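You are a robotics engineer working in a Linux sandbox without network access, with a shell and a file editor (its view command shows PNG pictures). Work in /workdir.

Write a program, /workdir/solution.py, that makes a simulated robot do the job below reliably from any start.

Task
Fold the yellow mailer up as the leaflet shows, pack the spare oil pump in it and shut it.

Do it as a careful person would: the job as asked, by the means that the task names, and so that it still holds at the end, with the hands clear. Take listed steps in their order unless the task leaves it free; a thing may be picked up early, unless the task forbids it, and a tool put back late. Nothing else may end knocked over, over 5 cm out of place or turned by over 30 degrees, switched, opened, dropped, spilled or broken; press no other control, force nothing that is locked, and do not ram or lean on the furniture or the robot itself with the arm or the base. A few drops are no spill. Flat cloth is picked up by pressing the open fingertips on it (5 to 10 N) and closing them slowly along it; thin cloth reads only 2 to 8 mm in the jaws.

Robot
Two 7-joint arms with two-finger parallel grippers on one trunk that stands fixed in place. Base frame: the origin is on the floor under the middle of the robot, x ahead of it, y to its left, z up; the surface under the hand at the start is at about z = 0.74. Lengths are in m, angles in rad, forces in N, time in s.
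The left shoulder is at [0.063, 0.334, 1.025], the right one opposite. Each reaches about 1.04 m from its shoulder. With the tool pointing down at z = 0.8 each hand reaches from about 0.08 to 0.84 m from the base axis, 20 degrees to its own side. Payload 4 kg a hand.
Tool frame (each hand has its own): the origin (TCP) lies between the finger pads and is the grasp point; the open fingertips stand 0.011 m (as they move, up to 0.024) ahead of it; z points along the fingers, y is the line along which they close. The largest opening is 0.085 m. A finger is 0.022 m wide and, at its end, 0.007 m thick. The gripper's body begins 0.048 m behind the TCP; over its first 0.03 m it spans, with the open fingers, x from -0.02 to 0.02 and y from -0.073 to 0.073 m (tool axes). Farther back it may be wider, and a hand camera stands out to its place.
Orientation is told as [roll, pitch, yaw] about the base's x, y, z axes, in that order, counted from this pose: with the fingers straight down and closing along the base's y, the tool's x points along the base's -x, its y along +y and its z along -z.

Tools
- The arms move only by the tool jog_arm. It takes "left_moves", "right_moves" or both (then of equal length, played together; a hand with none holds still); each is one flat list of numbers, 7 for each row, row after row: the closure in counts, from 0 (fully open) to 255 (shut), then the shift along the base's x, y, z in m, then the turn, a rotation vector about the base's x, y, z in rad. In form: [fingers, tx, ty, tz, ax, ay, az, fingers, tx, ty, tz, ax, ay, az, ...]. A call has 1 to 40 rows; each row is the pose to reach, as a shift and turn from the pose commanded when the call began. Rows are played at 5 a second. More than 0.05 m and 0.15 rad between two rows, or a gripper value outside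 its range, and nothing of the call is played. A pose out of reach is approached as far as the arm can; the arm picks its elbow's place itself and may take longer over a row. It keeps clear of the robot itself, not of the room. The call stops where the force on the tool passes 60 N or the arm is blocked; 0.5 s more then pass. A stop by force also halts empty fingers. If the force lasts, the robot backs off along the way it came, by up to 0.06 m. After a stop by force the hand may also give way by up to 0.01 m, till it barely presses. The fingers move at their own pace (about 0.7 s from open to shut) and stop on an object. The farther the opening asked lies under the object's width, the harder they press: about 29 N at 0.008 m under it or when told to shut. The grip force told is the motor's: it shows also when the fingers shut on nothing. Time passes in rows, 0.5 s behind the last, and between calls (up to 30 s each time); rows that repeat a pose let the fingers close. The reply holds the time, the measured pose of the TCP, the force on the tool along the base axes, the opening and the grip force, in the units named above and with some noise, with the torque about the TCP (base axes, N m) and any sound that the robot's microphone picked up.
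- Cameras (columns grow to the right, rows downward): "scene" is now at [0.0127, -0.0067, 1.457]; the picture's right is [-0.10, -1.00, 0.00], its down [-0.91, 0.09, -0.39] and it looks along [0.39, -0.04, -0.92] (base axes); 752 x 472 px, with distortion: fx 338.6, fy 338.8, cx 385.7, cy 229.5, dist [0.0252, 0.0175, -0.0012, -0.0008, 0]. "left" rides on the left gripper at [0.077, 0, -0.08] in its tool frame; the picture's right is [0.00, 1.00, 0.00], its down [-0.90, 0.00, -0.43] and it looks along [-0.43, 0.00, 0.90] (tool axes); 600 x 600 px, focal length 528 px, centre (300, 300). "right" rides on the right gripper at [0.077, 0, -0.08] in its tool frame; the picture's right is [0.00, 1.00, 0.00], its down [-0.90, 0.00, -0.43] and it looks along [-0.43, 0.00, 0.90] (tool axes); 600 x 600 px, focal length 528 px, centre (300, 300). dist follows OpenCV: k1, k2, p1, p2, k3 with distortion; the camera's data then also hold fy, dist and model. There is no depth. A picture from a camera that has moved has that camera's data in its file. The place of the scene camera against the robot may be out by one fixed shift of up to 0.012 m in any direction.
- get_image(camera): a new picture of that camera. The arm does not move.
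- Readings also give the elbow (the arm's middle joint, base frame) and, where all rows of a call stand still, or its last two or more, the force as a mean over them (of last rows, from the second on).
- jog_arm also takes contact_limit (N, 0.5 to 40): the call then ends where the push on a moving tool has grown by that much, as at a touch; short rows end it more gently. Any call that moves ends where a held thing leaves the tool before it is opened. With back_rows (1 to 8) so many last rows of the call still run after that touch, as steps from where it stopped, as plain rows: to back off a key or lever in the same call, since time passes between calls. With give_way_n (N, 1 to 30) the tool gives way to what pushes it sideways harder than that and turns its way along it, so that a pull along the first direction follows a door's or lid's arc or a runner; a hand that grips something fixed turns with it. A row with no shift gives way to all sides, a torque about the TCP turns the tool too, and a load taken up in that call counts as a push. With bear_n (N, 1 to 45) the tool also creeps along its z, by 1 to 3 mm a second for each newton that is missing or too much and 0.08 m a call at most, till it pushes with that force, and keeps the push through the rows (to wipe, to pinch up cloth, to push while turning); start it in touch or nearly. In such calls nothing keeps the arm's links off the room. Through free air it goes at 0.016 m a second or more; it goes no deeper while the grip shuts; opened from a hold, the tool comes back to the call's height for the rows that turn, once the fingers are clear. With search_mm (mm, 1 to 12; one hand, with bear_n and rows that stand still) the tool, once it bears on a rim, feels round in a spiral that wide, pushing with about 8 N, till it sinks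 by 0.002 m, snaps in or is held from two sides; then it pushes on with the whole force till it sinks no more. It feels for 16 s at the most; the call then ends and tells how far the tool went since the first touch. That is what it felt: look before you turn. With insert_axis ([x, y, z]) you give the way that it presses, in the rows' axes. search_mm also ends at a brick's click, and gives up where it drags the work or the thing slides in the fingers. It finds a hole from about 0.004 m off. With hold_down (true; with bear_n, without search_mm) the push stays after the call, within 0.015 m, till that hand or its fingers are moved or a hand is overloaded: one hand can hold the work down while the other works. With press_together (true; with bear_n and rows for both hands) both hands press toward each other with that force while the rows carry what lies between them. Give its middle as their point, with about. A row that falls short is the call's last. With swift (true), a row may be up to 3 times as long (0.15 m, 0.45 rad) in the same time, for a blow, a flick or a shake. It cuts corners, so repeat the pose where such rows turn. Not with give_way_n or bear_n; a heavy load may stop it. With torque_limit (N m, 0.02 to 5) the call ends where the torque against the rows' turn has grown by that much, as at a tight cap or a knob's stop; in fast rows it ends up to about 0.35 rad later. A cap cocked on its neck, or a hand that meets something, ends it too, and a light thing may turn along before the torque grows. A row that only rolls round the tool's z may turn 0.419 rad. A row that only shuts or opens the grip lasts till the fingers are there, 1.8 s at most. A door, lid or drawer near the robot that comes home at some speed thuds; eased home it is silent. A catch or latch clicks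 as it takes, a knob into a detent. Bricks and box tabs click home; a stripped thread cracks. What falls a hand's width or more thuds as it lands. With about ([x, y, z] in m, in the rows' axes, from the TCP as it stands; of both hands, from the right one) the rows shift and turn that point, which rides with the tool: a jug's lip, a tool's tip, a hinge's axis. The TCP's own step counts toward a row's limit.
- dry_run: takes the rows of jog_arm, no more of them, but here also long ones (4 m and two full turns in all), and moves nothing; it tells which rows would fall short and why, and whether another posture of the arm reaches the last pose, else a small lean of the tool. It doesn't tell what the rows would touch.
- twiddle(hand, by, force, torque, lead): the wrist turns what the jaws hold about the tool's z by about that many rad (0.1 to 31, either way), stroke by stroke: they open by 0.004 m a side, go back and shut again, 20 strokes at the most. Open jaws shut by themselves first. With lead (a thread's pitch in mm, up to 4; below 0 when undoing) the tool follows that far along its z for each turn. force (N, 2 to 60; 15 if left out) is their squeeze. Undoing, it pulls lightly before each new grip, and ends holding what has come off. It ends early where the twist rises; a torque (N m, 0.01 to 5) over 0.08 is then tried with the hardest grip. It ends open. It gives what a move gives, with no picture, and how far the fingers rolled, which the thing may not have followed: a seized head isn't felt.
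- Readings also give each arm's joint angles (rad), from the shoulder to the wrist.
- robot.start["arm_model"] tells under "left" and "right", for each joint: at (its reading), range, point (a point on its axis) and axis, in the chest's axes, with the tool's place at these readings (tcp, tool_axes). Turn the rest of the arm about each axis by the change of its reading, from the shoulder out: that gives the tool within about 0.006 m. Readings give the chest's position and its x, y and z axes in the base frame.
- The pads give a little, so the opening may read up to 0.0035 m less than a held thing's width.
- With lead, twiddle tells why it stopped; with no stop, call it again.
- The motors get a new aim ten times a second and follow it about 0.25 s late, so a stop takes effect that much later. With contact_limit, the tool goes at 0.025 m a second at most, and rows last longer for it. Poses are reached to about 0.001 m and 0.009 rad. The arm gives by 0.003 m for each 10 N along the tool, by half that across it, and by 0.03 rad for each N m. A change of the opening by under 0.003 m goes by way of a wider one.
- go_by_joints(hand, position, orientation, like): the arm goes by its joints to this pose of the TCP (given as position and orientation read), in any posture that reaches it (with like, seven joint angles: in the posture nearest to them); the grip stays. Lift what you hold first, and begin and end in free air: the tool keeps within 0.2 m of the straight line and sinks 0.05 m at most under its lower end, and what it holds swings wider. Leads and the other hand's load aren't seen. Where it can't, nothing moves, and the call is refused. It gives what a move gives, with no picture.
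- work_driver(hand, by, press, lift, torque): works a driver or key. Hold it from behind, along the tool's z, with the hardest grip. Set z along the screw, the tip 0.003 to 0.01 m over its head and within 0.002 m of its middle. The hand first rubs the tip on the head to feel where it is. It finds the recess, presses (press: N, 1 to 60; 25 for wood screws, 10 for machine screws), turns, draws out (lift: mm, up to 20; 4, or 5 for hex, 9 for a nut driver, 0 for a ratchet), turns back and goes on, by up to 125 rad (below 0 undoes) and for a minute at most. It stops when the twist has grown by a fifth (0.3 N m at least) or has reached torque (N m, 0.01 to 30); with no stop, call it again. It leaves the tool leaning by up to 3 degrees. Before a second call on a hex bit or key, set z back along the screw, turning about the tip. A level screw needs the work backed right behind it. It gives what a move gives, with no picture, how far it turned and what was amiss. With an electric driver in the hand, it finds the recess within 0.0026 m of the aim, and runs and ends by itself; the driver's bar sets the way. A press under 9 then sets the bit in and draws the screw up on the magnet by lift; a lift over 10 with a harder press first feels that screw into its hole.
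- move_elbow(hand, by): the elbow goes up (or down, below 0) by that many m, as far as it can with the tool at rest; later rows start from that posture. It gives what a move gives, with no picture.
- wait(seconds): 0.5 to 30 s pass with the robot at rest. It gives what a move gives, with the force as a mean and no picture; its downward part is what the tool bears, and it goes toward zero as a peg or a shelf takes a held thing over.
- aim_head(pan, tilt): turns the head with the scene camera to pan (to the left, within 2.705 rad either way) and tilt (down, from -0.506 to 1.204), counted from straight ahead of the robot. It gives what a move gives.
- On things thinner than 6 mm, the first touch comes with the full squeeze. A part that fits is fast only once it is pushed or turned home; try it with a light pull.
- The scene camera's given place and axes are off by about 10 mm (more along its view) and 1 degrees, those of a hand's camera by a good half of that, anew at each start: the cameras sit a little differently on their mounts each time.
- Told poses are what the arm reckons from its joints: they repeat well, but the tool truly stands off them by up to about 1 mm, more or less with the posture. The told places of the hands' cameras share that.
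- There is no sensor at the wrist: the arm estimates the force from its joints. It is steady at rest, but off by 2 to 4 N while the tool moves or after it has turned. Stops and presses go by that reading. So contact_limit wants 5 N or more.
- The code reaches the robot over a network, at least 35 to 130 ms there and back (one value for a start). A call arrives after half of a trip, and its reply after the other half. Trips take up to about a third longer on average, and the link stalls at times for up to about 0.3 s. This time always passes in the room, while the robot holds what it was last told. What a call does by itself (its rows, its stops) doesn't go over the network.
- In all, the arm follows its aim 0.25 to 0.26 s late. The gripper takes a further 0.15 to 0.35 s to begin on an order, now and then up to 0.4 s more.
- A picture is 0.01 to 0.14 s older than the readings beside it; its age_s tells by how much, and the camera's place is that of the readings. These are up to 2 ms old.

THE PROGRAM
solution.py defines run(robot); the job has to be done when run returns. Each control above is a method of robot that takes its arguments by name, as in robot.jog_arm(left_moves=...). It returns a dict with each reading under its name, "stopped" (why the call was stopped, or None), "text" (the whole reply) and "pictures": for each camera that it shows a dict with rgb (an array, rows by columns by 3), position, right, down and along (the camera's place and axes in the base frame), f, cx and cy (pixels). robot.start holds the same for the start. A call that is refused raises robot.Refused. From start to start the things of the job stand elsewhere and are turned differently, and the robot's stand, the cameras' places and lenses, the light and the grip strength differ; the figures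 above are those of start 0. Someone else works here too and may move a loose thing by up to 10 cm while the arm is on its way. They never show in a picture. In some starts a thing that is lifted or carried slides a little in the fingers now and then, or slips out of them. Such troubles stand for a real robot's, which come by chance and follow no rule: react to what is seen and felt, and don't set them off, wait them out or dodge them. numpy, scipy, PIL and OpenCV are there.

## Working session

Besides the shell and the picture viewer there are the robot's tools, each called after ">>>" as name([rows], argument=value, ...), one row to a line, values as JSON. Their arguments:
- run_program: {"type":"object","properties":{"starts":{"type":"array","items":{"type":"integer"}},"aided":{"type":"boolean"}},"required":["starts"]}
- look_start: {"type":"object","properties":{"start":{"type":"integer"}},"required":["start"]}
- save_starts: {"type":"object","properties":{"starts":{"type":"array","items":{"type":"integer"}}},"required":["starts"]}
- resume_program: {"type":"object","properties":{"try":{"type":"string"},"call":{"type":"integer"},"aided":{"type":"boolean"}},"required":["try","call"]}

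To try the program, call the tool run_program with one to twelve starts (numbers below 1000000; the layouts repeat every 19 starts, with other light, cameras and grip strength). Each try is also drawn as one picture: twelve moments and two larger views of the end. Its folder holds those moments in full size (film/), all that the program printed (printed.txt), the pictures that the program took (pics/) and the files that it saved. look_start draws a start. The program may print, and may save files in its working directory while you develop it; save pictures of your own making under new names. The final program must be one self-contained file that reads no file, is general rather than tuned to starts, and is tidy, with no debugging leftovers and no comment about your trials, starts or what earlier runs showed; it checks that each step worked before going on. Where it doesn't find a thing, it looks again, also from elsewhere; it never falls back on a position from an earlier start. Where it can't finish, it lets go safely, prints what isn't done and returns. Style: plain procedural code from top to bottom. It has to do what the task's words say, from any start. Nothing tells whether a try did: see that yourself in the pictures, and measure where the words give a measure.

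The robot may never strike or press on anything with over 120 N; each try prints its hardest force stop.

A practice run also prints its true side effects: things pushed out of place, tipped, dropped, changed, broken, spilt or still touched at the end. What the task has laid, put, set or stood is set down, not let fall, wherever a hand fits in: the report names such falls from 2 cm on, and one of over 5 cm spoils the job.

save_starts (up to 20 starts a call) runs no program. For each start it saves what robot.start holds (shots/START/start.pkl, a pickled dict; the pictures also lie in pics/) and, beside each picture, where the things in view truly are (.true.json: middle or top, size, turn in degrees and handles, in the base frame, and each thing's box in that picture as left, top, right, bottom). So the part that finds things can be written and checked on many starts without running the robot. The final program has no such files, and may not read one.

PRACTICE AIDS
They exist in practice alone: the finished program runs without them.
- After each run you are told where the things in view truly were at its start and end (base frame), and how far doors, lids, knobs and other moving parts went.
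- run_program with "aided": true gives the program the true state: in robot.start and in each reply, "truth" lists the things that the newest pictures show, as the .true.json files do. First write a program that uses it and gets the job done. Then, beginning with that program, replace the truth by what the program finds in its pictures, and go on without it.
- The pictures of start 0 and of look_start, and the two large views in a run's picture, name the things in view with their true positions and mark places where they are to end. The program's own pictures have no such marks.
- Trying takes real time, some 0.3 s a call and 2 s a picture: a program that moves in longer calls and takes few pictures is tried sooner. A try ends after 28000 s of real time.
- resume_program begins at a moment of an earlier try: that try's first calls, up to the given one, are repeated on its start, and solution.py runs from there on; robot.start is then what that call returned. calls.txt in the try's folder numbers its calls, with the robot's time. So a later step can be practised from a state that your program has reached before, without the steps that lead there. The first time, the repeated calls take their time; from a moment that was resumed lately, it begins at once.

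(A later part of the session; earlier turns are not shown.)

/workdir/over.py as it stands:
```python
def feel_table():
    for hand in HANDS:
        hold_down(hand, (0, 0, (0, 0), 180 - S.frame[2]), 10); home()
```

```bash
cd /workdir; cat dev.py mk.py pr.sh ed.py
```

```text
# ---- dev
import json, time
TR = {}; LAST = {}; CALLS = [0]; CUR = [0]; NEW = [{}]
class Proxy:
    def __init__(s, r): s.r = r; s.start = r.start; s.Refused = r.Refused
    def __getattr__(s, n):
        f = getattr(s.r, n)
        def call(**k):
            CALLS[0] += 1
            r = f(**k)
            if 'truth' in r:
                NEW[0] = {t['name'].replace('yellow mailer ', ''): t for t in r['truth']}; TR.update(NEW[0])
            if r.get('stopped'): print('   STOPPED #%d' % CALLS[0], r['stopped'][:110])
            if 'left_position' in r:
                extra = [(k, v) for k, v in r.items() if k.split('_')[0] not in HANDS and 'joints allow' not in k and k not in ('text', 'truth', 'pictures', 'arm_model', 'stopped', 'clock', 'chest position', 'chest axes', 'head pan, tilt') and 'mean' not in k and not k.startswith('stopped')]
                extra = [e for e in extra if 'hardest' not in e[0] and 'stops so far' not in e[0]]
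                if extra: print('   TEXT #%d' % CALLS[0], extra)
            return r
        return call
def short(n): return ''.join(w[0] for w in n.split()) if n != 'lid' else 'lid'
def tip_of(h, off=(0, 0, 0)):
    p = measured(h); q = p[:3] + axes(p) @ (vec(*off) + vec(0, 0, tip_reach(p[6]))) - vec(*S.frame[:2], 0)
    return np.round(rot([0, 0, -S.frame[2]]) @ q, 1).tolist()
def fm(h): return np.round(rot([0, 0, -S.frame[2]]) @ force(h)).astype(int).tolist()
def frame_error():
    f = true_frame()
    return f is not None and np.round([*(rot([0, 0, -S.frame[2]])[:2, :2] @ (f[:2] - S.frame[:2])), wrap(f[2] - S.frame[2])], 1).tolist()
def log(tag=''):
    cur = NEW[0]
    s = ' '.join('%s=%.0f' % (short(n), t['now']) for n, t in sorted(cur.items()) if 'now' in t and abs(t['now'] - LAST.get(n, 0)) > 0.7)
    LAST.update({n: t['now'] for n, t in cur.items() if 'now' in t and abs(t['now'] - LAST.get(n, 0)) > 0.7})
    m = cur.get('yellow mailer')
    print(' %-8s #%d t=%.0f' % (tag, CALLS[0], S.reply['clock']), s, '| d', frame_error(), 'tilt %s' % m['tilt'] if m and m['tilt'] else '', '| L', fm('left'), 'R', fm('right'), *['%s gap %.1f f %.0f' % (h[0], 1000 * S.reply[h + '_finger_gap'], S.reply[h + '_grip_force']) for h in HANDS if S.reply[h + '_finger_gap'] > 0.001 and S.reply[h + '_grip_force'] > 1])
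def true_frame():
    T = NEW[0]
    if 'yellow mailer' not in T: return None
    m = T['yellow mailer']; c = [m['centre']]; ang = [m['yaw'] + 90]
    P = {n: vec(*T[n]['pivot']) for n in ('left outer wall', 'right outer wall', 'front wall', 'back wall') if n in T}
    for a, b in (('left outer wall', 'right outer wall'), ('front wall', 'back wall')):
        if a in P and b in P: c.append((P[a] + P[b]) / 2)
    for a, b in (('left inner wall', 'right inner wall'), ('left wall top', 'right wall top'), ('left outer wall', 'right outer wall')):
        if a in T and b in T:
            d = vec(*T[a]['pivot']) - vec(*T[b]['pivot']); ang.append(np.degrees(np.arctan2(-d[0], d[1])))
    return vec(*1000 * np.mean(c, 0)[:2], ang[0] + np.mean([wrap(a - ang[0]) for a in ang]))
def true_pump():
    t = TR.get('spare oil pump')
    return t and ([round(1000 * x) for x in t['centre']], t['yaw'], t['tilt'])
def pic(c): return S.robot.get_image(camera=c)
_fit = fit
def fit(views, *a):
    t = time.process_time(); q = _fit(views, *a)
    print('   fit #%d' % CALLS[0], ''.join(v.camera[0] for v in views), 'q=%.2f' % q, np.round(S.frame, 1), 'err', frame_error(), 'doubt', np.round(S.doubt, 1), 'z %.1f' % S.table, 'cpu %.1f' % (time.process_time() - t))
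    return q
def stage(what): print('== %s  #%d t=%.0f' % (what, CALLS[0], S.reply['clock']))
def dump():
    d = {k: np.round(getattr(S, k), 3).tolist() for k in ('frame', 'mounts', 'table', 'flat_spot', 'box_spot', 'behind', 'right_end', 'mirror') if hasattr(S, k)}
    d['angles'] = {k: round(float(a), 1) for k, a in S.expected.items() if a}; d['pose'] = {h: np.round(S.pose[h], 2).tolist() for h in HANDS}
    print('STATE', CUR[0], CALLS[0], json.dumps(d))
def restore(call, d):
    CALLS[0] = call
    for k, v in d.items():
        if k == 'angles': expect(v)
        elif k == 'pose': S.pose = {h: vec(*p) for h, p in v.items()}
        else: setattr(S, k, vec(*v) if isinstance(v, list) else v)
def joints(): print('   J', S.reply['left_joint angles'], S.reply['right_joint angles'], 'elbows', S.reply['left_elbow'], S.reply['right_elbow'])
DEPTH = [0]
def staged(f):
    def g(*a, **k):
        if DEPTH[0]: return f(*a, **k)
        CUR[0] += 1
        if FIRST <= CUR[0] <= FINAL:
            dump(); DEPTH[0] = 1; f(*a, **k); DEPTH[0] = 0
    return g
find_blank, survey_table, carry_out, put_in_place = map(staged, (find_blank, survey_table, carry_out, put_in_place))
def run(robot):
    begin(Proxy(robot)); CUR[0] = -1; S.flat_spot = S.box_spot = vec(0, 0, 0)
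    try:
        if RESUME: restore(*RESUME)
        fold_pack_and_shut()
        CUR[0] = FINAL + 1; dump()
        print('DONE', S.reply['clock'])
    except Exception:
        import traceback; t = traceback.format_exc(); print(t.splitlines()[-1] if 'Failed' in t.splitlines()[-1] or 'Hopeless' in t.splitlines()[-1] else t[-700:]); joints(); log('exc')
    finally: print('\n' * 3000)
_move = move
def move(ways, *a, **k):
    ok = _move(ways, *a, **k)
    for h in ways:
        d = measured(h) - S.pose[h]
        if np.linalg.norm(d[3:6]) > 2.5 or np.linalg.norm(d[:3]) > 4 + 1.2 * np.linalg.norm(force(h)):
            print('   DRIFT #%d' % CALLS[0], h, np.round(d, 1), np.round(S.pose[h], 1), S.reply[h + '_joint angles'])
    return ok
def here(call, frame=None, mirror=None, gaps=(0, 0)):
    CALLS[0] = call
    if frame is not None: S.frame = vec(*frame)
    if mirror: S.mirror = mirror
    for h, g in zip(HANDS, gaps):
        S.pose[h][5] = 180; S.pose[h] = opened(measured(h), g)
"""mk.py [first final [run]] builds the dev program; mk.py final builds the clean one."""
import sys, glob, json, py_compile, re
a = sys.argv[1:]
parts = ''.join(open(f).read() for f in ('core.py', 'vision.py', 'steps.py'))
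if a == ['final']:
    text = ''.join(l for l in parts.splitlines(True) if not l.rstrip().endswith('#D')) + open('run.py').read()
else:
    first, final = (int(a[0]), int(a[1])) if a else (0, 99)
    resume = None
    if len(a) > 2:
        R = glob.glob('runs/%03d_start%s' % (int(a[2]), a[3] if len(a) > 3 else '*'))[0]
        for l in open(R + '/printed.txt'):
            if l.startswith('STATE %d ' % first):
                _, _, call, d = l.split(' ', 3); resume = int(call), json.loads(d)
        print('try', R[5:], 'call', resume[0])
    text = parts + open('dev.py').read() + 'FIRST, FINAL, RESUME = %r, %r, %r\n' % (first, final, resume) + open('main.py').read()
open('solution.py', 'w').write(text); py_compile.compile('solution.py', doraise=True)
# pr.sh [run number [start]] : the prints of a run
if [ -n "$2" ]; then R=runs/$(printf %03d $1)_start$2; elif [ -n "$1" ]; then R=$(ls -d runs/$(printf %03d $1)_* | head -1); else R=$(ls -d runs/* | tail -1); fi; echo $R; grep -v '^$' $R/printed.txt | sed 's/^\(STATE [0-9]* [0-9]*\).*/\1/; s/ doubt.*//; s/  */ /g' | cut -c1-${W:-170}
def sub(f,*pairs):
    s=open(f).read()
    for a,b in pairs:
        assert s.count(a)==1,(f,a,s.count(a)); s=s.replace(a,b)
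    open(f,'w').write(s)
def between(f,a,b,new):
    s=open(f).read(); assert s.count(a)==1,(a,s.count(a)); i=s.index(a); j=s.index(b,i+1) if b else len(s); open(f,'w').write(s[:i]+new+s[j:])
```

```bash
cd /workdir; W=230 sh pr.sh 56 20 | sed -n 1,135p
```

```text
runs/056_start20
STATE 0 0
 fit #5 s q=0.95 [419.9 239.2 280.4] err [1.6, 5.8, 0.9]
 fit #7 l q=0.48 [433.4 248.1 280.5] err [7.9, -9.2, 0.7]
 fit #9 ls q=0.67 [433. 248.6 280.8] err [8.5, -8.9, 0.5]
STATE 1 9
 fit #10 s q=0.94 [433. 248.6 280.7] err [8.4, -8.9, 0.5]
room [ 280. 734. -347.] [450. 130. 60.] [445. 150. 180.]
STATE 2 10
== move the pump aside #10 t=35
pump [371. -22. -63.] [363. -20. 118.] ([368, -30, 757], -62.0, 0)
 STOPPED #18 stopped in row 6 (right hand): the force on the tool changed by as much as was asked; the commanded pose now l
 down 0.2 #18 t=51 | d [7.8, -8.4, 0.5] | L [0, 4, -2] R [1, 0, -4] r gap 34.1 f 23
 end #22 t=58 | d [7.8, -8.4, 0.6] | L [0, 5, -2] R [1, -1, -1]
STATE 3 23
 fit #24 s q=0.96 [433.4 249.2 280.8] err [8.4, -9.0, 0.5]
== slide the blank #24 t=58
 STOPPED #31 stopped in row 6 (left hand): the force on the tool passed its limit at 60 N (the readings are from after the 
slide the blank: a move was stopped: stopped in row 6 (left hand): the force on the tool passed its limit at 60 N (the readings are from after the stop); the commanded pose is now the measured one
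 end #40 t=89 | d [19.8, -5.2, 4.3] | L [0, 2, -2] R [1, 0, -1]
 fit #41 s q=0.97 [439.3 238.5 284.6] err [7.5, -9.5, 0.5]
 fit #41 s q=0.97 [439.3 238.5 284.6] err [7.5, -9.5, 0.5]
== slide the blank #41 t=89
 end #52 t=120 fw=1 lbe=1 llw=1 | d [89.2, -19.1, 69.2] | L [-1, 2, -2] R [1, -1, 0]
 fit #53 s q=0.08 [444.9 231.4 285.8] err [80.5, -24.4, 68.0]
 fit #53 s q=0.93 [449.6 157. 353.2] err [-5.1, -10.3, 0.7]
== slide the blank #53 t=120
 end #64 t=149 lbe=0 | d [12.1, -30.0, 63.8] | L [1, 2, -2] R [0, -1, 0]
 fit #65 s q=0.07 [450.6 163.6 351.9] err [12.7, -36.4, 65.1]
 fit #65 s q=0.97 [464.1 134.9 56.6] err [-11.0, 0.0, 0.4]
STATE 4 65
== line up the cameras #65 t=149
 fit #68 sl q=0.72 [464.2 134.8 56.6] err [-10.9, 0.2, 0.4]
 fit #75 sr q=0.74 [464.3 134.8 56.6] err [-11.0, 0.3, 0.4]
heights [0.16 0.16]
 fit #96 lllrrrs q=0.89 [458.9 126.5 57.2] err [-0.5, 0.4, -0.2]
 end #96 t=235 | d [-0.5, 0.4, -0.2] | L [4, -1, -4] R [-1, 0, 0]
STATE 5 96
== fold the front wall #96 t=235
 fit #99 sl q=0.92 [459. 126.6 57.2] err [-0.8, 0.4, -0.2]
 fit #106 sr q=0.90 [459.4 126.8 57.3] err [-1.3, 0.5, -0.2]
 floor 0.6 #107 t=251 | d [-1.3, 0.5, -0.2] | L [5, 5, 23] R [-2, 1, 5] l gap 2.8 f 3
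 flick #108 t=254 fw=50 | d [-1.3, 0.1, -0.2] | L [11, 6, 22] R [-12, -1, 6] l gap 2.8 f 4 r gap 54.9 f 6
 rest #109 t=257 fw=21 | d [-1.2, -0.1, -0.3] | L [4, 6, 23] R [-1, -2, -2] l gap 2.8 f 4
 157 #111 t=266 fw=144 lfe=-18 rfe=-18 | d [-1.1, -0.2, -0.3] | L [4, 5, 23] R [-12, -2, 12] l gap 2.8 f 4 r gap 54.2 f 5
 end #118 t=291 fw=88 lfe=-16 rfe=-16 | d [-0.8, -0.0, -0.3] | L [1, -2, -1] R [-1, 0, 0]
 fit #119 s q=0.98 [459.3 126.7 57.1] err [-0.5, 0.0, -0.1]
folds {'front': 87}
STATE 6 119
== raise the back wall #119 t=291
 fit #122 sr q=0.99 [459.4 126. 56.9] err [-0.1, 0.4, 0.1]
 fit #130 sl q=0.99 [463.2 130. 57. ] err [-1.3, 0.6, -0.0]
 floor -0.2 #131 t=312 | d [-1.3, 0.6, -0.0] | L [1, 0, 2] R [-8, -1, 25]
 flick #132 t=315 tf=53 | d [2.0, 0.3, -0.0] | L [10, -2, 0] R [-11, -1, 28] l gap 53.3 f 4
 rest #133 t=317 tf=23 | d [2.1, 0.2, -0.0] | L [2, -2, -4] R [-1, -1, 24]
 grip #136 t=324 tf=66 | d [2.0, 0.3, -0.0] | L [6, 0, -2] R [-1, -2, 23] l gap 3.1 f 18
 pulled #143 t=347 bw=105 lid=4 tf=-5 | d [1.9, -0.7, -0.0] tilt 2 | L [11, -2, -17] R [-3, -2, 30] l gap 3.1 f 19
 end #150 t=368 bw=56 lid=1 tf=15 | d [0.4, -0.6, -0.0] | L [3, 0, -2] R [-1, -1, -1]
 fit #151 s q=0.94 [464.7 130.6 57. ] err [-0.9, 0.3, 0.0]
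folds {'back': 56}
STATE 7 151
== set the back wall #151 t=368
 fit #154 sr q=0.96 [464.2 131.2 57.1] err [-1.2, -0.5, -0.1]
 fit #160 sr q=0.96 [465.1 132.1 57.3] err [-1.2, -0.7, -0.3]
 159 #163 t=392 bw=141 lbe=-6 rbe=-6 riw=1 rwt=-1 | d [-1.1, -0.6, -0.2] | L [9, 3, 16] R [-11, 1, 30]
 end #170 t=418 bw=87 lbe=-12 rbe=-12 | d [-1.6, -0.9, -0.3] | L [1, -2, -2] R [-1, -1, 0]
 fit #171 s q=0.98 [465.8 130.7 57.2] err [-0.8, 0.5, -0.2]
folds {'back': 86}
STATE 8 171
== fold the right ears #171 t=418
== turn the box #171 t=418
 fit #174 sr q=0.92 [465.8 131.1 57.2] err [-1.2, 0.2, -0.2]
 end #182 t=445 bw=81 fw=87 | d [0.7, 0.0, 0.1] | L [-2, -1, -2] R [1, 1, 0]
 fit #183 s q=0.93 [444.9 151.1 180.3] err [0.6, 1.1, -0.2]
 fit #186 sl q=0.92 [445.5 151. 180.3] err [1.1, 0.8, -0.2]
 fit #191 sr q=0.98 [445. 152.5 180.4] err [0.4, 2.5, -0.3]
 150 #193 t=466 bw=84 lbe=151 | d [-0.3, 2.5, -0.2] | L [3, -3, 23] R [-2, 1, 0]
 150 #197 t=485 bw=81 fw=82 lbe=89 lfe=150 | d [-0.6, 2.5, -0.2] | L [3, -2, 22] R [0, 1, 0]
 end #203 t=506 | d [-0.7, 2.5, -0.3] | L [-3, 0, -4] R [0, 0, 0]
 fit #204 s q=0.96 [446.1 150.8 180.4] err [0.4, 0.8, -0.2]
folds {'right back ear': 87, 'right front ear': 87}
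STATE 9 204
== fold the left ears #204 t=506
 fit #207 sr q=0.93 [446.4 150.9 180.4] err [0.6, 0.9, -0.4]
 fit #213 sl q=0.96 [446.9 152.3 180.3] err [0.2, 1.3, -0.2]
 150 #215 t=529 bw=84 lfe=89 rbe=149 | d [0.2, 0.6, -0.1] | L [-3, 0, -4] R [5, 6, 24]
 150 #219 t=546 bw=82 fw=87 rbe=88 rfe=148 | d [-0.5, 0.3, -0.1] | L [0, -1, -1] R [4, 6, 24]
 end #225 t=566 fw=83 rfe=87 | d [0.1, 0.5, -0.1] | L [-1, 1, -2] R [1, 0, -1]
 fit #226 s q=0.95 [447.4 152.5 180.5] err [0.6, 0.7, -0.2]
folds {'left back ear': 87, 'left front ear': 87}
STATE 10 226
== fold the right side #226 t=566
 fit #229 sl q=0.92 [448.1 152.6 180.5] err [1.5, 0.9, -0.3]
 fit #234 sr q=0.99 [448.1 152.6 180.5] err [0.8, 0.9, -0.3]
 square #238 t=593 bw=88 fw=88 | d [0.4, 1.3, -0.3] | L [3, -4, 23] R [0, 1, 0]
 fit #242 sr q=0.98 [448.4 153. 180.4] err [0.7, 1.7, -0.2]
 floor 0.4 #243 t=600 | d [0.7, 1.7, -0.2] | L [3, -4, 21] R [3, 2, 6] r gap 52.1 f 1
 flick #244 t=603 liw=41 lwt=10 | d [0.6, 1.8, -0.2] | L [1, -10, 21] R [2, 10, 8] r gap 54.2 f 6
 rest #245 t=606 liw=16 lwt=0 | d [0.6, 1.8, -0.2] | L [3, -3, 21] R [0, 0, 0]
 arc #247 t=613 lbe=90 lfe=90 liw=31 low=90 lwt=10 | d [0.2, 2.0, -0.4] | L [2, -1, 21] R [0, 3, 0]
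 top #251 t=626 liw=34 lwt=81 | d [0.1, 2.0, -0.2] | L [2, -1, 21] R [-1, 0, 4]
 roof #252 t=630 lbe=89 lfe=89 liw=18 low=50 lwt=41 | d [0.1, 2.0, -0.2] | L [2, -1, 21] R [-1, 1, 0]
 gather #258 t=638 lfe=90 liw=29 low=90 lwt=73 | d [-0.3, 2.0, -0.2] | L [1, -1, 21] R [0, 3, 0] r gap 46.8 f 2
 STOPPED #262 stopped in row 6 (right hand): the held thing left the tool; the commanded pose is now the measured one
 low #263 t=648 bw=87 liw=62 lwt=98 | d [0.1, -2.0, -0.4] | L [-2, 0, -3] R [0, 0, 4] r gap 26.0 f 2
 pinched #264 t=651 liw=108 lwt=72 | d [0.2, 0.2, -0.4] | L [-4, 0, -4] R [-1, 2, 5] r gap 9.3 f 16
 TEXT #265 [('heard', 'click, click')]
 pressed #265 t=652 liw=100 lwt=80 | d [0.2, 0.2, -0.4] | L [-3, 0, -4] R [3, 5, 22] r gap 9.3 f 16
 seat 57.4 #269 t=660 lbe=90 liw=86 low=90 lwt=94 | d [0.2, 0.2, -0.4] | L [-3, -1, -4] R [7, 3, 22]
 end #273 t=667 low=90 lwt=93 | d [-0.4, 1.2, -0.3] | L [-3, 0, -2] R [0, 0, 0]
 fit #274 s q=0.99 [449.3 153.1 180.1] err [0.4, 1.3, -0.1]
folds {'right outer': 90}
STATE 11 274
== fold the left side #274 t=667
 fit #277 sr q=0.97 [449.3 153.1 180.2] err [0.6, 1.1, -0.2]
 fit #284 sl q=0.98 [450.8 154.5 180.2] err [1.2, 1.5, 0.0]
 floor -0.2 #285 t=684 | d [1.2, 1.5, 0.0] | L [-2, 0, 4] R [5, 8, 25]
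 flick #286 t=687 riw=41 rwt=11 | d [-0.9, -1.8, 0.0] | L [-3, -9, 5] R [4, 10, 24] l gap 53.6 f 6
 rest #287 t=689 riw=16 rwt=-0 | d [-0.9, -1.8, 0.0] | L [-2, 1, -3] R [0, 1, 21]
 arc #289 t=697 rbe=90 rfe=90 riw=32 row=90 rwt=11 | d [-0.9, -1.8, 0.1] | L [-1, -4, -2] R [1, 1, 21]
 top #293 t=710 riw=33 rwt=84 | d [-0.9, -1.8, 0.1] | L [-2, -1, 1] R [0, 1, 21]
 roof #294 t=713 rbe=88 rfe=87 riw=18 row=51 rwt=43 | d [-0.9, -1.8, 0.0] | L [-3, 0, -2] R [0, 1, 20]
 gather #300 t=722 rbe=90 rfe=90 riw=28 row=90 rwt=73 | d [-0.9, -1.8, 0.1] | L [-1, -5, -2] R [0, 1, 20] l gap 46.5 f 2
 low #304 t=730 riw=61 row=89 rwt=98 | d [-2.4, 0.8, 0.6] | L [-2, 0, 1] R [-1, 0, -1] l gap 27.6 f 2
 pinched #305 t=733 riw=109 row=90 rwt=71 | d [-1.4, -0.5, 0.0] | L [-3, 1, 1] R [-1, 0, 0] l gap 9.3 f 13
 TEXT #306 [('heard', 'click, click')]
 pressed #306 t=735 riw=100 rwt=81 | d [-1.9, -0.5, 0.0] | L [0, -1, 21] R [0, 1, 0] l gap 9.3 f 23
 seat 56.7 #310 t=742 riw=85 rwt=95 | d [0.1, -1.5, -0.2] | L [5, 0, 26] R [0, 0, 0]
 end #314 t=750 | d [0.1, -2.5, 0.0] | L [-2, 1, -3] R [1, 1, 0]
 fit #315 s q=0.99 [451.8 157.8 180.4] err [1.1, 0.8, -0.2]
folds {'left outer': 90}
STATE 12 315
== pack the pump #315 t=750
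 fit #316 s q=0.99 [451.8 157.8 180.3] err [1.2, 0.8, -0.1]
pump [ 465. -188. 181.] [ 456. -188. 180.] ([461, -190, 757], 0.0, 0)
```

```bash
cd /workdir; for s in 31 51 71 94 102; do W=200 sh pr.sh 56 $s | grep  'runs/\|STOPPED\|DRIFT\|REFUSED\|^[a-z ]*: \|room\|TEXT\|slide' | cut -c1-170; done
```

```text
runs/056_start31
room [ 316. 788. -499.] [450. 130. 60.] [445. 100. 180.]
 STOPPED #18 stopped in row 6 (right hand): the force on the tool changed by as much as was asked; the commanded pose now l
== slide the blank #24 t=57
== slide the blank #37 t=85
 TEXT #248 [('heard', 'click, click')]
 TEXT #289 [('heard', 'click, click')]
 STOPPED #308 stopped in row 6 (right hand): the force on the tool changed by as much as was asked; the commanded pose now l
runs/056_start51
room [ 268. 729. -403.] [450. 130. 60.] [445. 127. 180.]
move the pump aside: the fingers missed the pump
 STOPPED #38 stopped in row 6 (right hand): the force on the tool changed by as much as was asked; the commanded pose now l
== slide the blank #44 t=80
 TEXT #259 [('heard', 'click, click')]
 TEXT #296 [('heard', 'click, click')]
 STOPPED #315 stopped in row 6 (right hand): the force on the tool changed by as much as was asked; the commanded pose now l
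runs/056_start71
room [ 273. 763. -352.] [450. 130. 60.] [445. 150. 180.]
move the pump aside: the fingers missed the pump
 STOPPED #30 stopped in row 6 (right hand): the force on the tool changed by as much as was asked; the commanded pose now l
== slide the blank #36 t=73
== slide the blank #49 t=102
 TEXT #261 [('heard', 'click, click')]
 TEXT #302 [('heard', 'click, click')]
 STOPPED #321 stopped in row 6 (right hand): the force on the tool changed by as much as was asked; the commanded pose now l
runs/056_start94
room [ 223. 624. -460.] [394. 130. 60.] [445. 100. 180.]
 STOPPED #18 stopped in row 6 (right hand): the force on the tool changed by as much as was asked; the commanded pose now l
== slide the blank #24 t=55
 STOPPED #30 stopped in row 14 (left hand): the force on the tool passed its limit at 60 N (the readings are from after the
slide the blank: a move was stopped: stopped in row 14 (left hand): the force on the tool passed its limit at 60 N (the readings are from after the stop); the commanded p
== slide the blank #40 t=80
 TEXT #249 [('heard', 'click, click')]
 TEXT #290 [('heard', 'click, click')]
 STOPPED #309 stopped in row 6 (right hand): the force on the tool changed by as much as was asked; the commanded pose now l
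runs/056_start102
room [ 267. 740. -505.] [450. 130. 60.] [445. 100. 180.]
 STOPPED #22 stopped in row 6 (right hand): the force on the tool changed by as much as was asked; the commanded pose now l
== slide the blank #28 t=57
== slide the blank #40 t=85
== slide the blank #52 t=113
 STOPPED #142 stopped in row 9 (left hand): the held thing left the tool; the commanded pose is now the measured one
 STOPPED #143 stopped in row 2 (left hand): the held thing left the tool; the commanded pose is now the measured one
 DRIFT #149 right [ 2.1 2.6 17.1 -0.4 -0.9 0.4 0. ] [493.5 120.1 54.6 -5.9 -36.7 57. 0. ] [0.3, 0.873, -0.443, 1.721, -0.824, 0.222, -1.885]
 DRIFT #150 right [ 2. 2.1 17.4 -0.6 -0.8 0.2 0. ] [493.5 120.1 260. -4. -24.7 57. 0. ] [0.733, 0.546, 0.129, 1.314, -0.45, 0.99, -2.581]
 TEXT #303 [('heard', 'click, click')]
 TEXT #340 [('heard', 'click, click')]
 STOPPED #359 stopped in row 6 (right hand): the force on the tool changed by as much as was asked; the commanded pose now l
```

```bash
cd /workdir; sed -n 24,42p runs/056_start20/calls.txt | cut -c1-260; echo; sed -n 24,40p runs/056_start94/calls.txt | cut -c1-260; ls runs/056_start20 runs/056_start20/film; ls runs/056_start20/pics | head -40
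```

```text
24 58.3 s get_image
25 61.5 s go_by_joints
26 65.9 s go_by_joints
27 66.0 s get_image
28 67.8 s jog_arm
29 69.4 s jog_arm
30 70.6 s jog_arm
31 72.4 s jog_arm
32 73.3 s jog_arm
33 74.5 s jog_arm
34 76.5 s jog_arm
35 77.4 s jog_arm
36 78.6 s jog_arm
37 80.6 s jog_arm
38 82.1 s jog_arm
39 84.7 s go_by_joints
40 88.9 s go_by_joints
41 89.0 s get_image
42 92.7 s go_by_joints

24 54.9 s get_image
25 57.2 s go_by_joints
26 59.4 s go_by_joints
27 59.4 s get_image
28 61.2 s jog_arm
29 62.8 s jog_arm
30 66.0 s jog_arm
31 66.9 s jog_arm
32 68.1 s jog_arm
33 70.0 s jog_arm
34 71.0 s jog_arm
35 72.1 s jog_arm
36 74.1 s jog_arm
37 75.7 s jog_arm
38 77.4 s go_by_joints
39 79.8 s go_by_joints
40 79.8 s get_image
runs/056_start20:
calls.txt
film
film.png
pics
printed.txt
solution.py

runs/056_start20/film:
00_0s.png
01_72s.png
02_149s.png
03_298s.png
04_422s.png
05_506s.png
06_629s.png
07_718s.png
08_763s.png
09_868s.png
10_899s.png
11_987s.png
000_left.json
000_left.png
000_right.json
000_right.png
000_scene.json
000_scene.png
007_scene.json
007_scene.png
010_left.json
010_left.png
014_scene.json
014_scene.png
015_scene.json
015_scene.png
016_scene.json
016_scene.png
019_right.json
019_right.png
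030_scene.json
030_scene.png
031_scene.json
031_scene.png
035_scene.json
035_scene.png
052_scene.json
052_scene.png
056_scene.json
056_scene.png
067_scene.json
067_scene.png
071_scene.json
071_scene.png
082_scene.json
082_scene.png
084_scene.json
084_scene.png
085_left.json
085_left.png
092_scene.json
092_scene.png
```

```bash
cd /workdir; W=200 sh pr.sh 56 51 | sed -n 8,24p; W=200 sh pr.sh 56 71 | sed -n 8,22p;  W=200 sh pr.sh 56 94 | sed -n 8,28p; W=200 sh pr.sh 56 102 | sed -n 8,85p
```

```text
room [ 268. 729. -403.] [450. 130. 60.] [445. 127. 180.]
STATE 2 10
== move the pump aside #10 t=33
pump [495. -7. 86.] [502. -69. 265.] ([503, -13, 757], -94.0, 0)
pump [502. -69. 85.] [507. -23. 86.] ([503, -13, 757], -94.0, 0)
pump [507. -23. 86.] [507. -25. 86.] ([503, -13, 757], -94.0, 0)
move the pump aside: the fingers missed the pump
 end #25 t=55 | d [-1.7, -6.5, -0.3] | L [3, 1, 2] R [0, 5, -4]
== move the pump aside #26 t=55
pump [414. -16. 90.] [425. -77. 267.] ([423, -21, 757], -92.0, 0)
pump [425. -77. 87.] [427. -31. 88.] ([423, -21, 757], -92.0, 0)
pump [427. -31. 88.] [427. -33. 88.] ([423, -21, 757], -92.0, 0)
 STOPPED #38 stopped in row 6 (right hand): the force on the tool changed by as much as was asked; the commanded pose now l
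 down 0.1 #38 t=73 | d [-1.6, -6.6, -0.0] | L [4, 1, 1] R [-1, 1, -3] r gap 32.7 f 37
 end #42 t=80 | d [-1.7, -6.5, -0.3] | L [3, 1, 1] R [1, 0, -2]
STATE 3 43
 fit #44 s q=0.97 [465.9 190. 59.3] err [-1.8, -6.7, -0.3]
room [ 273. 763. -352.] [450. 130. 60.] [445. 150. 180.]
STATE 2 10
== move the pump aside #10 t=30
pump [481. -81. -63.] [485. -79. 298.] ([485, -76, 757], 118.0, 0)
move the pump aside: the fingers missed the pump
 end #21 t=51 | d [-2.1, -3.1, 0.8] | L [0, 3, 6] R [2, -1, 0]
== move the pump aside #22 t=51
pump [535. -37. -58.] [538. -34. 303.] ([538, -31, 757], 124.0, 90)
 STOPPED #30 stopped in row 6 (right hand): the force on the tool changed by as much as was asked; the commanded pose now l
 down 0.6 #30 t=66 | d [-2.1, -3.1, 0.8] | L [-1, 1, 6] R [-1, 0, -2] r gap 34.0 f 42
 end #34 t=73 | d [-2.1, -3.1, 0.8] | L [0, 2, 5] R [0, 0, -1]
STATE 3 35
 fit #36 s q=0.96 [456.8 366.3 25.1] err [-2.1, -3.0, 0.8]
== slide the blank #36 t=73
 end #48 t=102 lbe=1 rbe=1 | d [-105.4, -178.5, 36.9] | L [-2, 2, 8] R [-1, 1, 0]
room [ 223. 624. -460.] [394. 130. 60.] [445. 100. 180.]
STATE 2 10
== move the pump aside #10 t=36
pump [ 423. -185. -23.] [ 409. -172. 337.] ([415, -179, 757], 158.0, 0)
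 STOPPED #18 stopped in row 6 (right hand): the force on the tool changed by as much as was asked; the commanded pose now l
 down 0.2 #18 t=48 | d [1.8, 1.2, -0.4] | L [4, -8, -6] R [-1, 1, -3] r gap 32.8 f 30
 end #22 t=55 | d [1.8, 1.2, -0.3] | L [3, -5, -5] R [0, 0, -1]
STATE 3 23
 fit #24 s q=0.97 [401.2 61.2 38.4] err [1.7, 1.3, -0.3]
== slide the blank #24 t=55
 STOPPED #30 stopped in row 14 (left hand): the force on the tool passed its limit at 60 N (the readings are from after the
slide the blank: a move was stopped: stopped in row 14 (left hand): the force on the tool passed its limit at 60 N (the readings are from after the stop); the commanded pose is now the measured one
 end #39 t=80 lbe=1 llw=1 | d [-1.3, 46.9, 3.6] | L [4, -6, -6] R [-1, 1, 0]
 fit #40 s q=0.40 [382.2 82.2 41.9] err [1.7, 18.6, 0.1]
 fit #40 s q=0.97 [370.7 95. 42.2] err [1.7, 1.5, -0.2]
== slide the blank #40 t=80
 end #50 t=101 rbe=1 rlw=1 | d [34.1, 16.4, 14.6] | L [4, -7, -5] R [-1, 1, -1]
 fit #51 s q=0.09 [377. 98. 46.6] err [28.7, 16.2, 10.2]
 fit #51 s q=0.98 [384. 127.6 56.8] err [2.6, 0.5, -0.1]
STATE 4 51
== line up the cameras #51 t=101
room [ 267. 740. -505.] [450. 130. 60.] [445. 100. 180.]
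STATE 2 10
== move the pump aside #10 t=34
pump [ 555. -171. 44.] [ 530. -212. 222.] ([557, -181, 757], -138.0, 0)
pump [ 530. -212. 42.] [ 564. -183. 42.] ([557, -181, 757], -138.0, 0)
pump [ 564. -183. 42.] [ 563. -184. 42.] ([557, -181, 757], -138.0, 0)
 STOPPED #22 stopped in row 6 (right hand): the force on the tool changed by as much as was asked; the commanded pose now l
 down 0.3 #22 t=50 | d [3.6, 6.8, -0.3] | L [5, 2, 2] R [0, -1, -3] r gap 34.1 f 41
 end #26 t=57 | d [3.7, 6.7, -0.5] | L [5, 1, 2] R [0, 1, -1]
STATE 3 27
 fit #28 s q=0.97 [461.8 137.8 274.3] err [3.6, 6.7, -0.5]
== slide the blank #28 t=57
 end #39 t=85 lbe=1 lfe=1 rbe=1 rlw=1 | d [-23.3, -4.2, 59.7] | L [4, 1, 1] R [-2, 1, 0]
 fit #40 s q=0.15 [463.3 139.3 274.5] err [-21.9, -5.8, 59.5]
 fit #40 s q=0.97 [448.5 163.7 334.7] err [8.0, 0.4, -0.7]
== slide the blank #40 t=85
 end #51 t=113 llw=1 | d [19.2, -8.3, 62.3] | L [3, -1, 1] R [0, 2, 0]
 fit #52 s q=0.04 [445.8 158.4 333.4] err [19.4, -1.9, 63.6]
 fit #52 s q=0.97 [455.5 150.8 37.7] err [3.6, -6.3, -0.7]
== slide the blank #52 t=113
 end #63 t=134 | d [-7.7, -15.6, 19.3] | L [0, -4, 2] R [2, 0, 0]
 fit #64 s q=0.10 [458.6 145.4 42.4] err [-7.6, -8.9, 14.6]
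 fit #64 s q=0.98 [452.1 136.2 58.3] err [1.5, -7.2, -1.3]
STATE 4 64
== line up the cameras #64 t=134
 fit #67 sl q=0.70 [452. 136.2 58.3] err [1.4, -7.1, -0.9]
 fit #75 sr q=0.82 [452.2 136.3 58.3] err [1.3, -7.0, -1.0]
heights [-1.94 0.06]
 fit #96 lllrrrs q=0.89 [457.9 134.7 57. ] err [-0.2, -1.4, -0.0]
 end #96 t=220 | d [-0.2, -1.4, -0.0] | L [-1, -3, 1] R [1, -1, -1]
STATE 5 96
== fold the front wall #96 t=220
 fit #99 sl q=0.90 [457.6 134.1 57. ] err [0.4, -1.4, 0.3]
 fit #106 sr q=0.91 [457.4 133.8 56.8] err [1.0, -1.7, 0.5]
 floor 1.0 #107 t=236 | d [0.7, -1.9, 0.5] | L [-1, 3, 31] R [-2, 3, 8] r gap 52.1 f 2
 flick #108 t=238 fw=46 | d [0.7, -1.9, 0.5] | L [4, 3, 30] R [-13, 0, 6] r gap 53.3 f 6
 rest #109 t=241 fw=19 | d [0.7, -1.9, 0.5] | L [1, 2, 31] R [1, 1, 0]
 157 #111 t=250 fw=144 lfe=-19 rfe=-19 | d [0.9, -2.2, 0.5] | L [0, 0, 30] R [-10, 1, 14] r gap 53.3 f 6
 end #118 t=275 fw=87 lfe=-15 rfe=-15 | d [1.1, -2.0, 0.5] | L [-1, -5, 1] R [1, 0, 0]
 fit #119 s q=0.99 [458.8 134.9 56.9] err [-0.5, -1.4, 0.1]
folds {'front': 87}
STATE 6 119
== raise the back wall #119 t=275
 fit #122 sr q=0.99 [458.4 135.3 57. ] err [-0.6, -1.9, 0.2]
 fit #130 sl q=0.97 [460.9 136.6 57. ] err [0.6, -1.3, 0.3]
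 floor -0.9 #131 t=295 | d [0.6, -1.3, 0.3] | L [-3, -2, 5] R [-8, 3, 27]
 flick #132 t=298 tf=56 | d [3.8, -2.0, 0.3] | L [6, -4, 4] R [-11, 3, 26] l gap 52.4 f 3
 rest #133 t=300 tf=24 | d [3.8, -2.0, 0.3] | L [-1, -5, 3] R [0, 3, 22]
 grip #136 t=307 tf=68 | d [3.8, -2.0, 0.3] | L [2, -4, 2] R [-1, 2, 23] l gap 3.7 f 4
 STOPPED #142 stopped in row 9 (left hand): the held thing left the tool; the commanded pose is now the measured one
 STOPPED #143 stopped in row 2 (left hand): the held thing left the tool; the commanded pose is now the measured one
 pulled #145 t=331 bw=6 lid=-2 | d [-2.3, -0.6, 0.7] | L [-1, -3, 3] R [3, 1, 1]
 DRIFT #149 right [ 2.1 2.6 17.1 -0.4 -0.9 0.4 0. ] [493.5 120.1 54.6 -5.9 -36.7 57. 0. ] [0.3, 0.873, -0.443, 1.721, -0.824, 0.222, -1.885]
 DRIFT #150 right [ 2. 2.1 17.4 -0.6 -0.8 0.2 0. ] [493.5 120.1 260. -4. -24.7 57. 0. ] [0.733, 0.546, 0.129, 1.314, -0.45, 0.99, -2.581]
 end #152 t=351 tf=35 | d [-2.4, -0.5, 1.0] tilt 5 | L [-1, -5, 2] R [2, 2, 0]
 fit #153 s q=0.61 [461.7 138.7 57.3] err [-4.6, -1.0, 0.7]
folds {'back': 0}
== raise the back wall #153 t=351
 fit #156 sr q=0.89 [458.5 136. 57.3] err [-0.5, -2.2, 0.4]
 fit #164 sl q=0.71 [459.8 135.8 57.3] err [0.4, -1.4, 0.4]
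 floor -1.2 #165 t=371 lid=0 | d [0.4, -1.4, 0.4] tilt 6 | L [-3, -3, 5] R [-9, 2, 25]
 flick #166 t=374 tf=65 | d [3.4, -2.8, 0.7] tilt 6 | L [0, -4, 0] R [-12, 3, 26]
 rest #167 t=376 tf=35 | d [3.4, -2.8, 0.7] tilt 6 | L [0, -3, 2] R [-3, 3, 23]
 grip #170 t=384 tf=66 | d [3.4, -2.8, 0.7] tilt 6 | L [4, -4, 2] R [-4, 2, 23] l gap 3.1 f 36
 pulled #177 t=406 bw=106 lid=4 tf=-6 | d [3.0, 0.1, -0.1] tilt 2 | L [5, -6, -13] R [-2, 4, 27] l gap 2.8 f 35
 end #184 t=427 bw=56 lid=1 tf=14 | d [1.3, 0.3, -0.3] | L [-1, -3, 2] R [2, 1, 0]
 fit #185 s q=0.98 [459.9 138. 56.5] err [-0.7, -0.8, 0.5]
folds {'back': 56}
STATE 7 185
== set the back wall #185 t=427
 fit #188 sr q=0.96 [461.1 137.8 56.8] err [-1.1, 0.2, 0.2]
 fit #194 sr q=0.97 [462.1 138.6 56.9] err [-0.6, -0.0, 0.1]
 159 #197 t=451 bw=141 lbe=-6 rbe=-6 riw=1 rwt=-1 | d [-0.5, -0.2, 0.1] | L [8, 2, 18] R [-10, 4, 30]
 end #204 t=478 bw=87 lbe=-12 rbe=-12 | d [-0.9, -0.2, 0.1] | L [-1, -5, 1] R [0, -1, -1]
 fit #205 s q=0.98 [461. 138.8 56.9] err [-0.5, -1.2, 0.1]
folds {'back': 86}
STATE 8 205
== fold the right ears #205 t=478
```

View /workdir/runs/056_start20/film/01_72s.png

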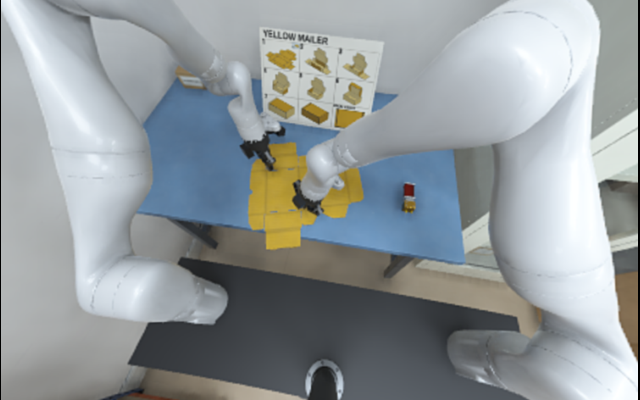

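```bash
cd /workdir; ls runs/056_start94/film runs/056_start51/film runs/056_start71/film; ls runs/056_start51/pics/*.png | head -20;  ls runs/056_start71/pics/*.png | head -16; cat mont.py; cat fake.py | head -80
```

```text
runs/056_start51/film:
00_0s.png
01_55s.png
02_124s.png
03_247s.png
04_368s.png
05_465s.png
06_570s.png
07_702s.png
08_740s.png
09_819s.png
10_886s.png
11_935s.png

runs/056_start71/film:
00_0s.png
01_64s.png
02_139s.png
03_266s.png
04_390s.png
05_481s.png
06_636s.png
07_728s.png
08_744s.png
09_815s.png
10_882s.png
11_970s.png

runs/056_start94/film:
00_0s.png
01_71s.png
02_124s.png
03_278s.png
04_396s.png
05_461s.png
06_608s.png
07_706s.png
08_722s.png
09_828s.png
10_857s.png
11_946s.png
runs/056_start51/pics/000_left.png
runs/056_start51/pics/000_right.png
runs/056_start51/pics/000_scene.png
runs/056_start51/pics/007_scene.png
runs/056_start51/pics/010_left.png
runs/056_start51/pics/014_scene.png
runs/056_start51/pics/015_scene.png
runs/056_start51/pics/016_scene.png
runs/056_start51/pics/018_right.png
runs/056_start51/pics/021_right.png
runs/056_start51/pics/023_right.png
runs/056_start51/pics/033_scene.png
runs/056_start51/pics/034_scene.png
runs/056_start51/pics/035_scene.png
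runs/056_start51/pics/037_right.png
runs/056_start51/pics/040_right.png
runs/056_start51/pics/042_right.png
runs/056_start51/pics/054_scene.png
runs/056_start51/pics/055_scene.png
runs/056_start51/pics/058_scene.png
runs/056_start71/pics/000_left.png
runs/056_start71/pics/000_right.png
runs/056_start71/pics/000_scene.png
runs/056_start71/pics/007_scene.png
runs/056_start71/pics/010_left.png
runs/056_start71/pics/014_scene.png
runs/056_start71/pics/015_scene.png
runs/056_start71/pics/016_scene.png
runs/056_start71/pics/018_right.png
runs/056_start71/pics/029_scene.png
runs/056_start71/pics/030_scene.png
runs/056_start71/pics/031_scene.png
runs/056_start71/pics/033_right.png
runs/056_start71/pics/045_scene.png
runs/056_start71/pics/046_scene.png
runs/056_start71/pics/050_scene.png
import sys
from PIL import Image
def mont(out,files,cols=3,rot=0,scale=1):
    ims=[Image.open(f).convert('RGB') for f in files]
    if rot: ims=[i.rotate(rot) for i in ims]
    if scale!=1: ims=[i.resize((int(i.width*scale),int(i.height*scale)),Image.LANCZOS) for i in ims]
    w=max(i.width for i in ims);h=max(i.height for i in ims)
    M=Image.new('RGB',(w*min(cols,len(ims)),h*((len(ims)+cols-1)//cols)))
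    for j,im in enumerate(ims): M.paste(im,((j%cols)*w,(j//cols)*h))
    M.save(out)
if __name__=='__main__':
    mont(sys.argv[1],sys.argv[5:],int(sys.argv[2]),int(sys.argv[3]),float(sys.argv[4]))
"""Offline arms: reach, joint limits, clearance from the room. fake.py [layouts...]"""
import sys, arm as AR, model as M, functools, collections
for f in ('core.py', 'vision.py', 'steps.py'): exec(''.join(l for l in open(f) if not l.rstrip().endswith('#D')))
from scipy.optimize import minimize_scalar
# blank, pump, near edge, right end, leaflet foot at y=-100 and y=300
LAY = {0: ((459,181,358),(448,-183,137),325,-454,751,810), 1: ((426,239,281),(368,-30,-62),271,-354,722,742), 2: ((432,157,350),(466,-146,-38),322,-403,744,808),
 3: ((568,110,98),(460,-139,-106),317,-352,812,813), 4: ((610,159,65),(545,-43,34),372,-355,875,851), 5: ((438,119,12),(431,-166,-113),321,-454,770,781),
 6: ((491,228,263),(417,-182,114),270,-404,760,761), 7: ((469,135,274),(557,-181,-138),278,-505,747,776), 8: ((498,207,98),(492,-207,56),270,-402,740,760),
 9: ((408,146,36),(353,-83,8),225,-455,648,676), 10: ((446,205,331),(573,-71,-14),274,-502,704,771), 11: ((475,185,28),(549,-187,76),277,-503,763,771),
 12: ((512,-84,25),(448,-282,107),323,-504,795,808), 13: ((471,185,59),(503,-13,-94),270,-401,740,738), 14: ((456,363,26),(485,-76,118),276,-355,770,766),
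 15: ((502,141,303),(402,-50,71),275,-406,759,725), 16: ((501,317,212),(628,-62,169),326,-357,801,797), 17: ((515,211,330),(535,-96,-139),324,-403,793,771), 18: ((402,63,38),(415,-179,158),225,-454,626,673)}
ARM = {h: AR.Arm(h) for h in HANDS}
@functools.lru_cache(None)
def hp(g): return np.vstack([P[::5] for P in M.hand(g).values()])
def seg(a, b, n): return np.linspace(a, b, n)
class Fake:
    class Refused(Exception): pass
    def __init__(s, k):
        import pickle
        s.L = LAY[k]; st = pickle.load(open(f'shots/{k}/start.pkl', 'rb')); s.q = {h: vec(*st[h + '_joint angles']) for h in HANDS}
        s.gap = dict.fromkeys(HANDS, 85.); s.cmd = {h: ARM[h].fk(s.q[h])[:2] for h in HANDS}; s.worst = collections.defaultdict(dict); s.stage = ''; s.width = 3; s.t = 0; s.start = s.reply(); s.start['arm_model'] = AR.AM; s.body = {}
    def reply(s):
        r = {'stopped': None, 'clock': s.t}
        for h in HANDS:
            p, R, _, P = ARM[h].fk(s.q[h]); r[h + '_position'] = p; r[h + '_orientation'] = Rotation.from_matrix(R @ DOWN).as_euler('xyz'); r[h + '_joint angles'] = s.q[h]
            r[h + '_finger_gap'] = (max(s.gap[h], s.width) if h == 'right' or s.width < 5 else s.gap[h]) / 1000; r[h + '_wrist_force'] = [0, 0, 0]; r[h + '_elbow'] = P[3]
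        return r
    def rec(s, key, v):
        w = s.worst[s.stage]
        if key not in w or v < w[key][0]:
            f = sys._getframe(); 
            while f.f_code.co_name in ('rec', 'check', 'jog_arm', 'go_by_joints', 'move', 'go', 'swing', 'arrive', 'press'): f = f.f_back
            w[key] = (v, f.f_code.co_name)
    def check(s, h):
        a = ARM[h]; q = s.q[h]; p, R, _, P = a.fk(q); P = P * 1000; _, _, near, right, f0, f1 = s.L
        pts = np.r_[seg(P[1], P[3], 8), seg(P[3], P[5], 7), seg(P[5], P[6], 4)]; rad = np.r_[[70] * 6, 85, 85, 85, 85, [62] * 5, 62, 55, 45, 40]
        s.body[h] = pts, rad
        H = hp(round(s.gap[h] / 10) * 10) @ R.T + 1000 * p; pts = np.r_[pts, H]; rad = np.r_[rad, np.zeros(len(H))]
        t = h[0].upper()
        s.rec(t + ' cab', (np.hypot(np.maximum(near + 200 - pts[:, 0], 0), np.maximum(pts[:, 1] - right + 75, 0)) - rad).min())
        s.rec(t + ' wall', min((right + 1230 - pts[:, 1] - rad).min(), (near + 690 - pts[:, 0] - rad).min()))
        x = pts[:, 0] - f0 - (f1 - f0) * (pts[:, 1] + 100) / 400; z = pts[:, 2] - 740; al = np.clip(x * .515 + z * .857, 0, 294)
        s.rec(t + ' leaf', (np.sqrt((x - .515 * al) ** 2 + (z - .857 * al) ** 2 + np.maximum(abs(pts[:, 1] - right - 600) - 215, 0) ** 2) - rad).min())
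        d = np.linalg.norm(1000 * p - 309.5 * R[:, 2] - P[1])
        s.rec(t + ' far', 733 - np.linalg.norm(P[5] - P[1])); s.rec(t + ' j4', np.degrees(2.53 - q[3])); s.rec(t + ' j6', np.degrees(2.04 - abs(q[5]))); s.rec(t + ' j1357', np.degrees(3.05 - abs(q[::2]).max())); s.rec(t + ' elbz', P[3][2] - 1025)
        if len(s.body) == 2:
            (A, ra), (B, rb) = s.body.values(); s.rec('arms', (np.linalg.norm(A[:, None] - B[None], axis=2) - ra[:, None] - rb[None]).min())
    def jog_arm(s, left_moves=None, right_moves=None, **o):
        rows = {h: np.reshape(m, (-1, 7)) for h, m in zip(HANDS, (left_moves, right_moves)) if m}; base = dict(s.cmd)
        for k in range(len(next(iter(rows.values())))):
            s.t += .2
            for h, r in rows.items():
                p, R = base[h][0] + r[k, 1:4], AR.rv(r[k, 4:]) @ base[h][1]; p0, R0 = s.cmd[h]; w = Rotation.from_matrix(R @ R0.T).as_rotvec()
                assert np.linalg.norm(p - p0) < .05 and np.linalg.norm(w) < .15
                a = ARM[h]; d = np.linalg.norm(p - .3095 * R[:, 2] - a.P[1])
                if d > .731: s.rec(h[0].upper() + ' far', 733 - 1000 * d)
                else:
                    for f in (.33, .67, 1): s.q[h] = a.ik(s.q[h], p0 + f * (p - p0), AR.rv(f * w) @ R0, it=3 if f < 1 else 8)
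                s.cmd[h] = p, R; s.gap[h] = np.interp(-r[k, 0], [-255, -240, -230, -200, -150, -100, -50, 0], [0, 5.5, 8.4, 18.5, 35.3, 52.3, 68.4, 85.2]); s.check(h)
        s.t += .6; return s.reply()
    def go_by_joints(s, hand, position, orientation, like):
        a = ARM[hand]; p, R = vec(*position), Rotation.from_euler('xyz', orientation).as_matrix() @ DOWN; like = vec(*like); W = p - .3095 * R[:, 2] - a.P[1]; d = np.linalg.norm(W)
        if d > .731: s.rec(hand[0].upper() + ' far', 733 - 1000 * d); raise s.Refused()
        q = a.ik(like, p, R, it=20)
        q0 = s.q[hand]
        for f in np.linspace(0, 1, 9)[1:]: s.q[hand] = q0 + f * (q - q0); s.check(hand)
        s.cmd[hand] = p, R; s.t += 3; return s.reply()
    def wait(s, seconds): s.t += seconds; return s.reply()
    def aim_head(s, **k): return s.reply()
def exact(W, R):
    d = np.linalg.norm(W); q4 = np.arccos(np.clip((d * d - .42 ** 2 - .314 ** 2) / (2 * .42 * .314), -1, 1)); q2 = np.arccos(W[2] / d) - np.arctan2(.314 * np.sin(q4), .42 + .314 * np.cos(q4)); q1 = np.arctan2(W[1], W[0])
    e = Rotation.from_matrix(Rotation.from_euler('ZY', [q1, q2 + q4]).as_matrix().T @ R @ np.diag([-1, -1, 1])).as_euler('ZYZ')
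    return vec(q1, q2, 0, q4, *e)
def locate(*h): pass
def press(touches, newtons): go({hand: [up(pose, 30), up(pose, 6), up(pose, -2)] for hand, pose in touches.items()})
def look(*c): return [SimpleNamespace(table=np.zeros((1, 1), bool))]
def silhouette(*a): return np.ones((1, 1), np.uint8)
def fit(*a): return 1
def search(v): pass
def find_pump(): return S.pump.copy()
```

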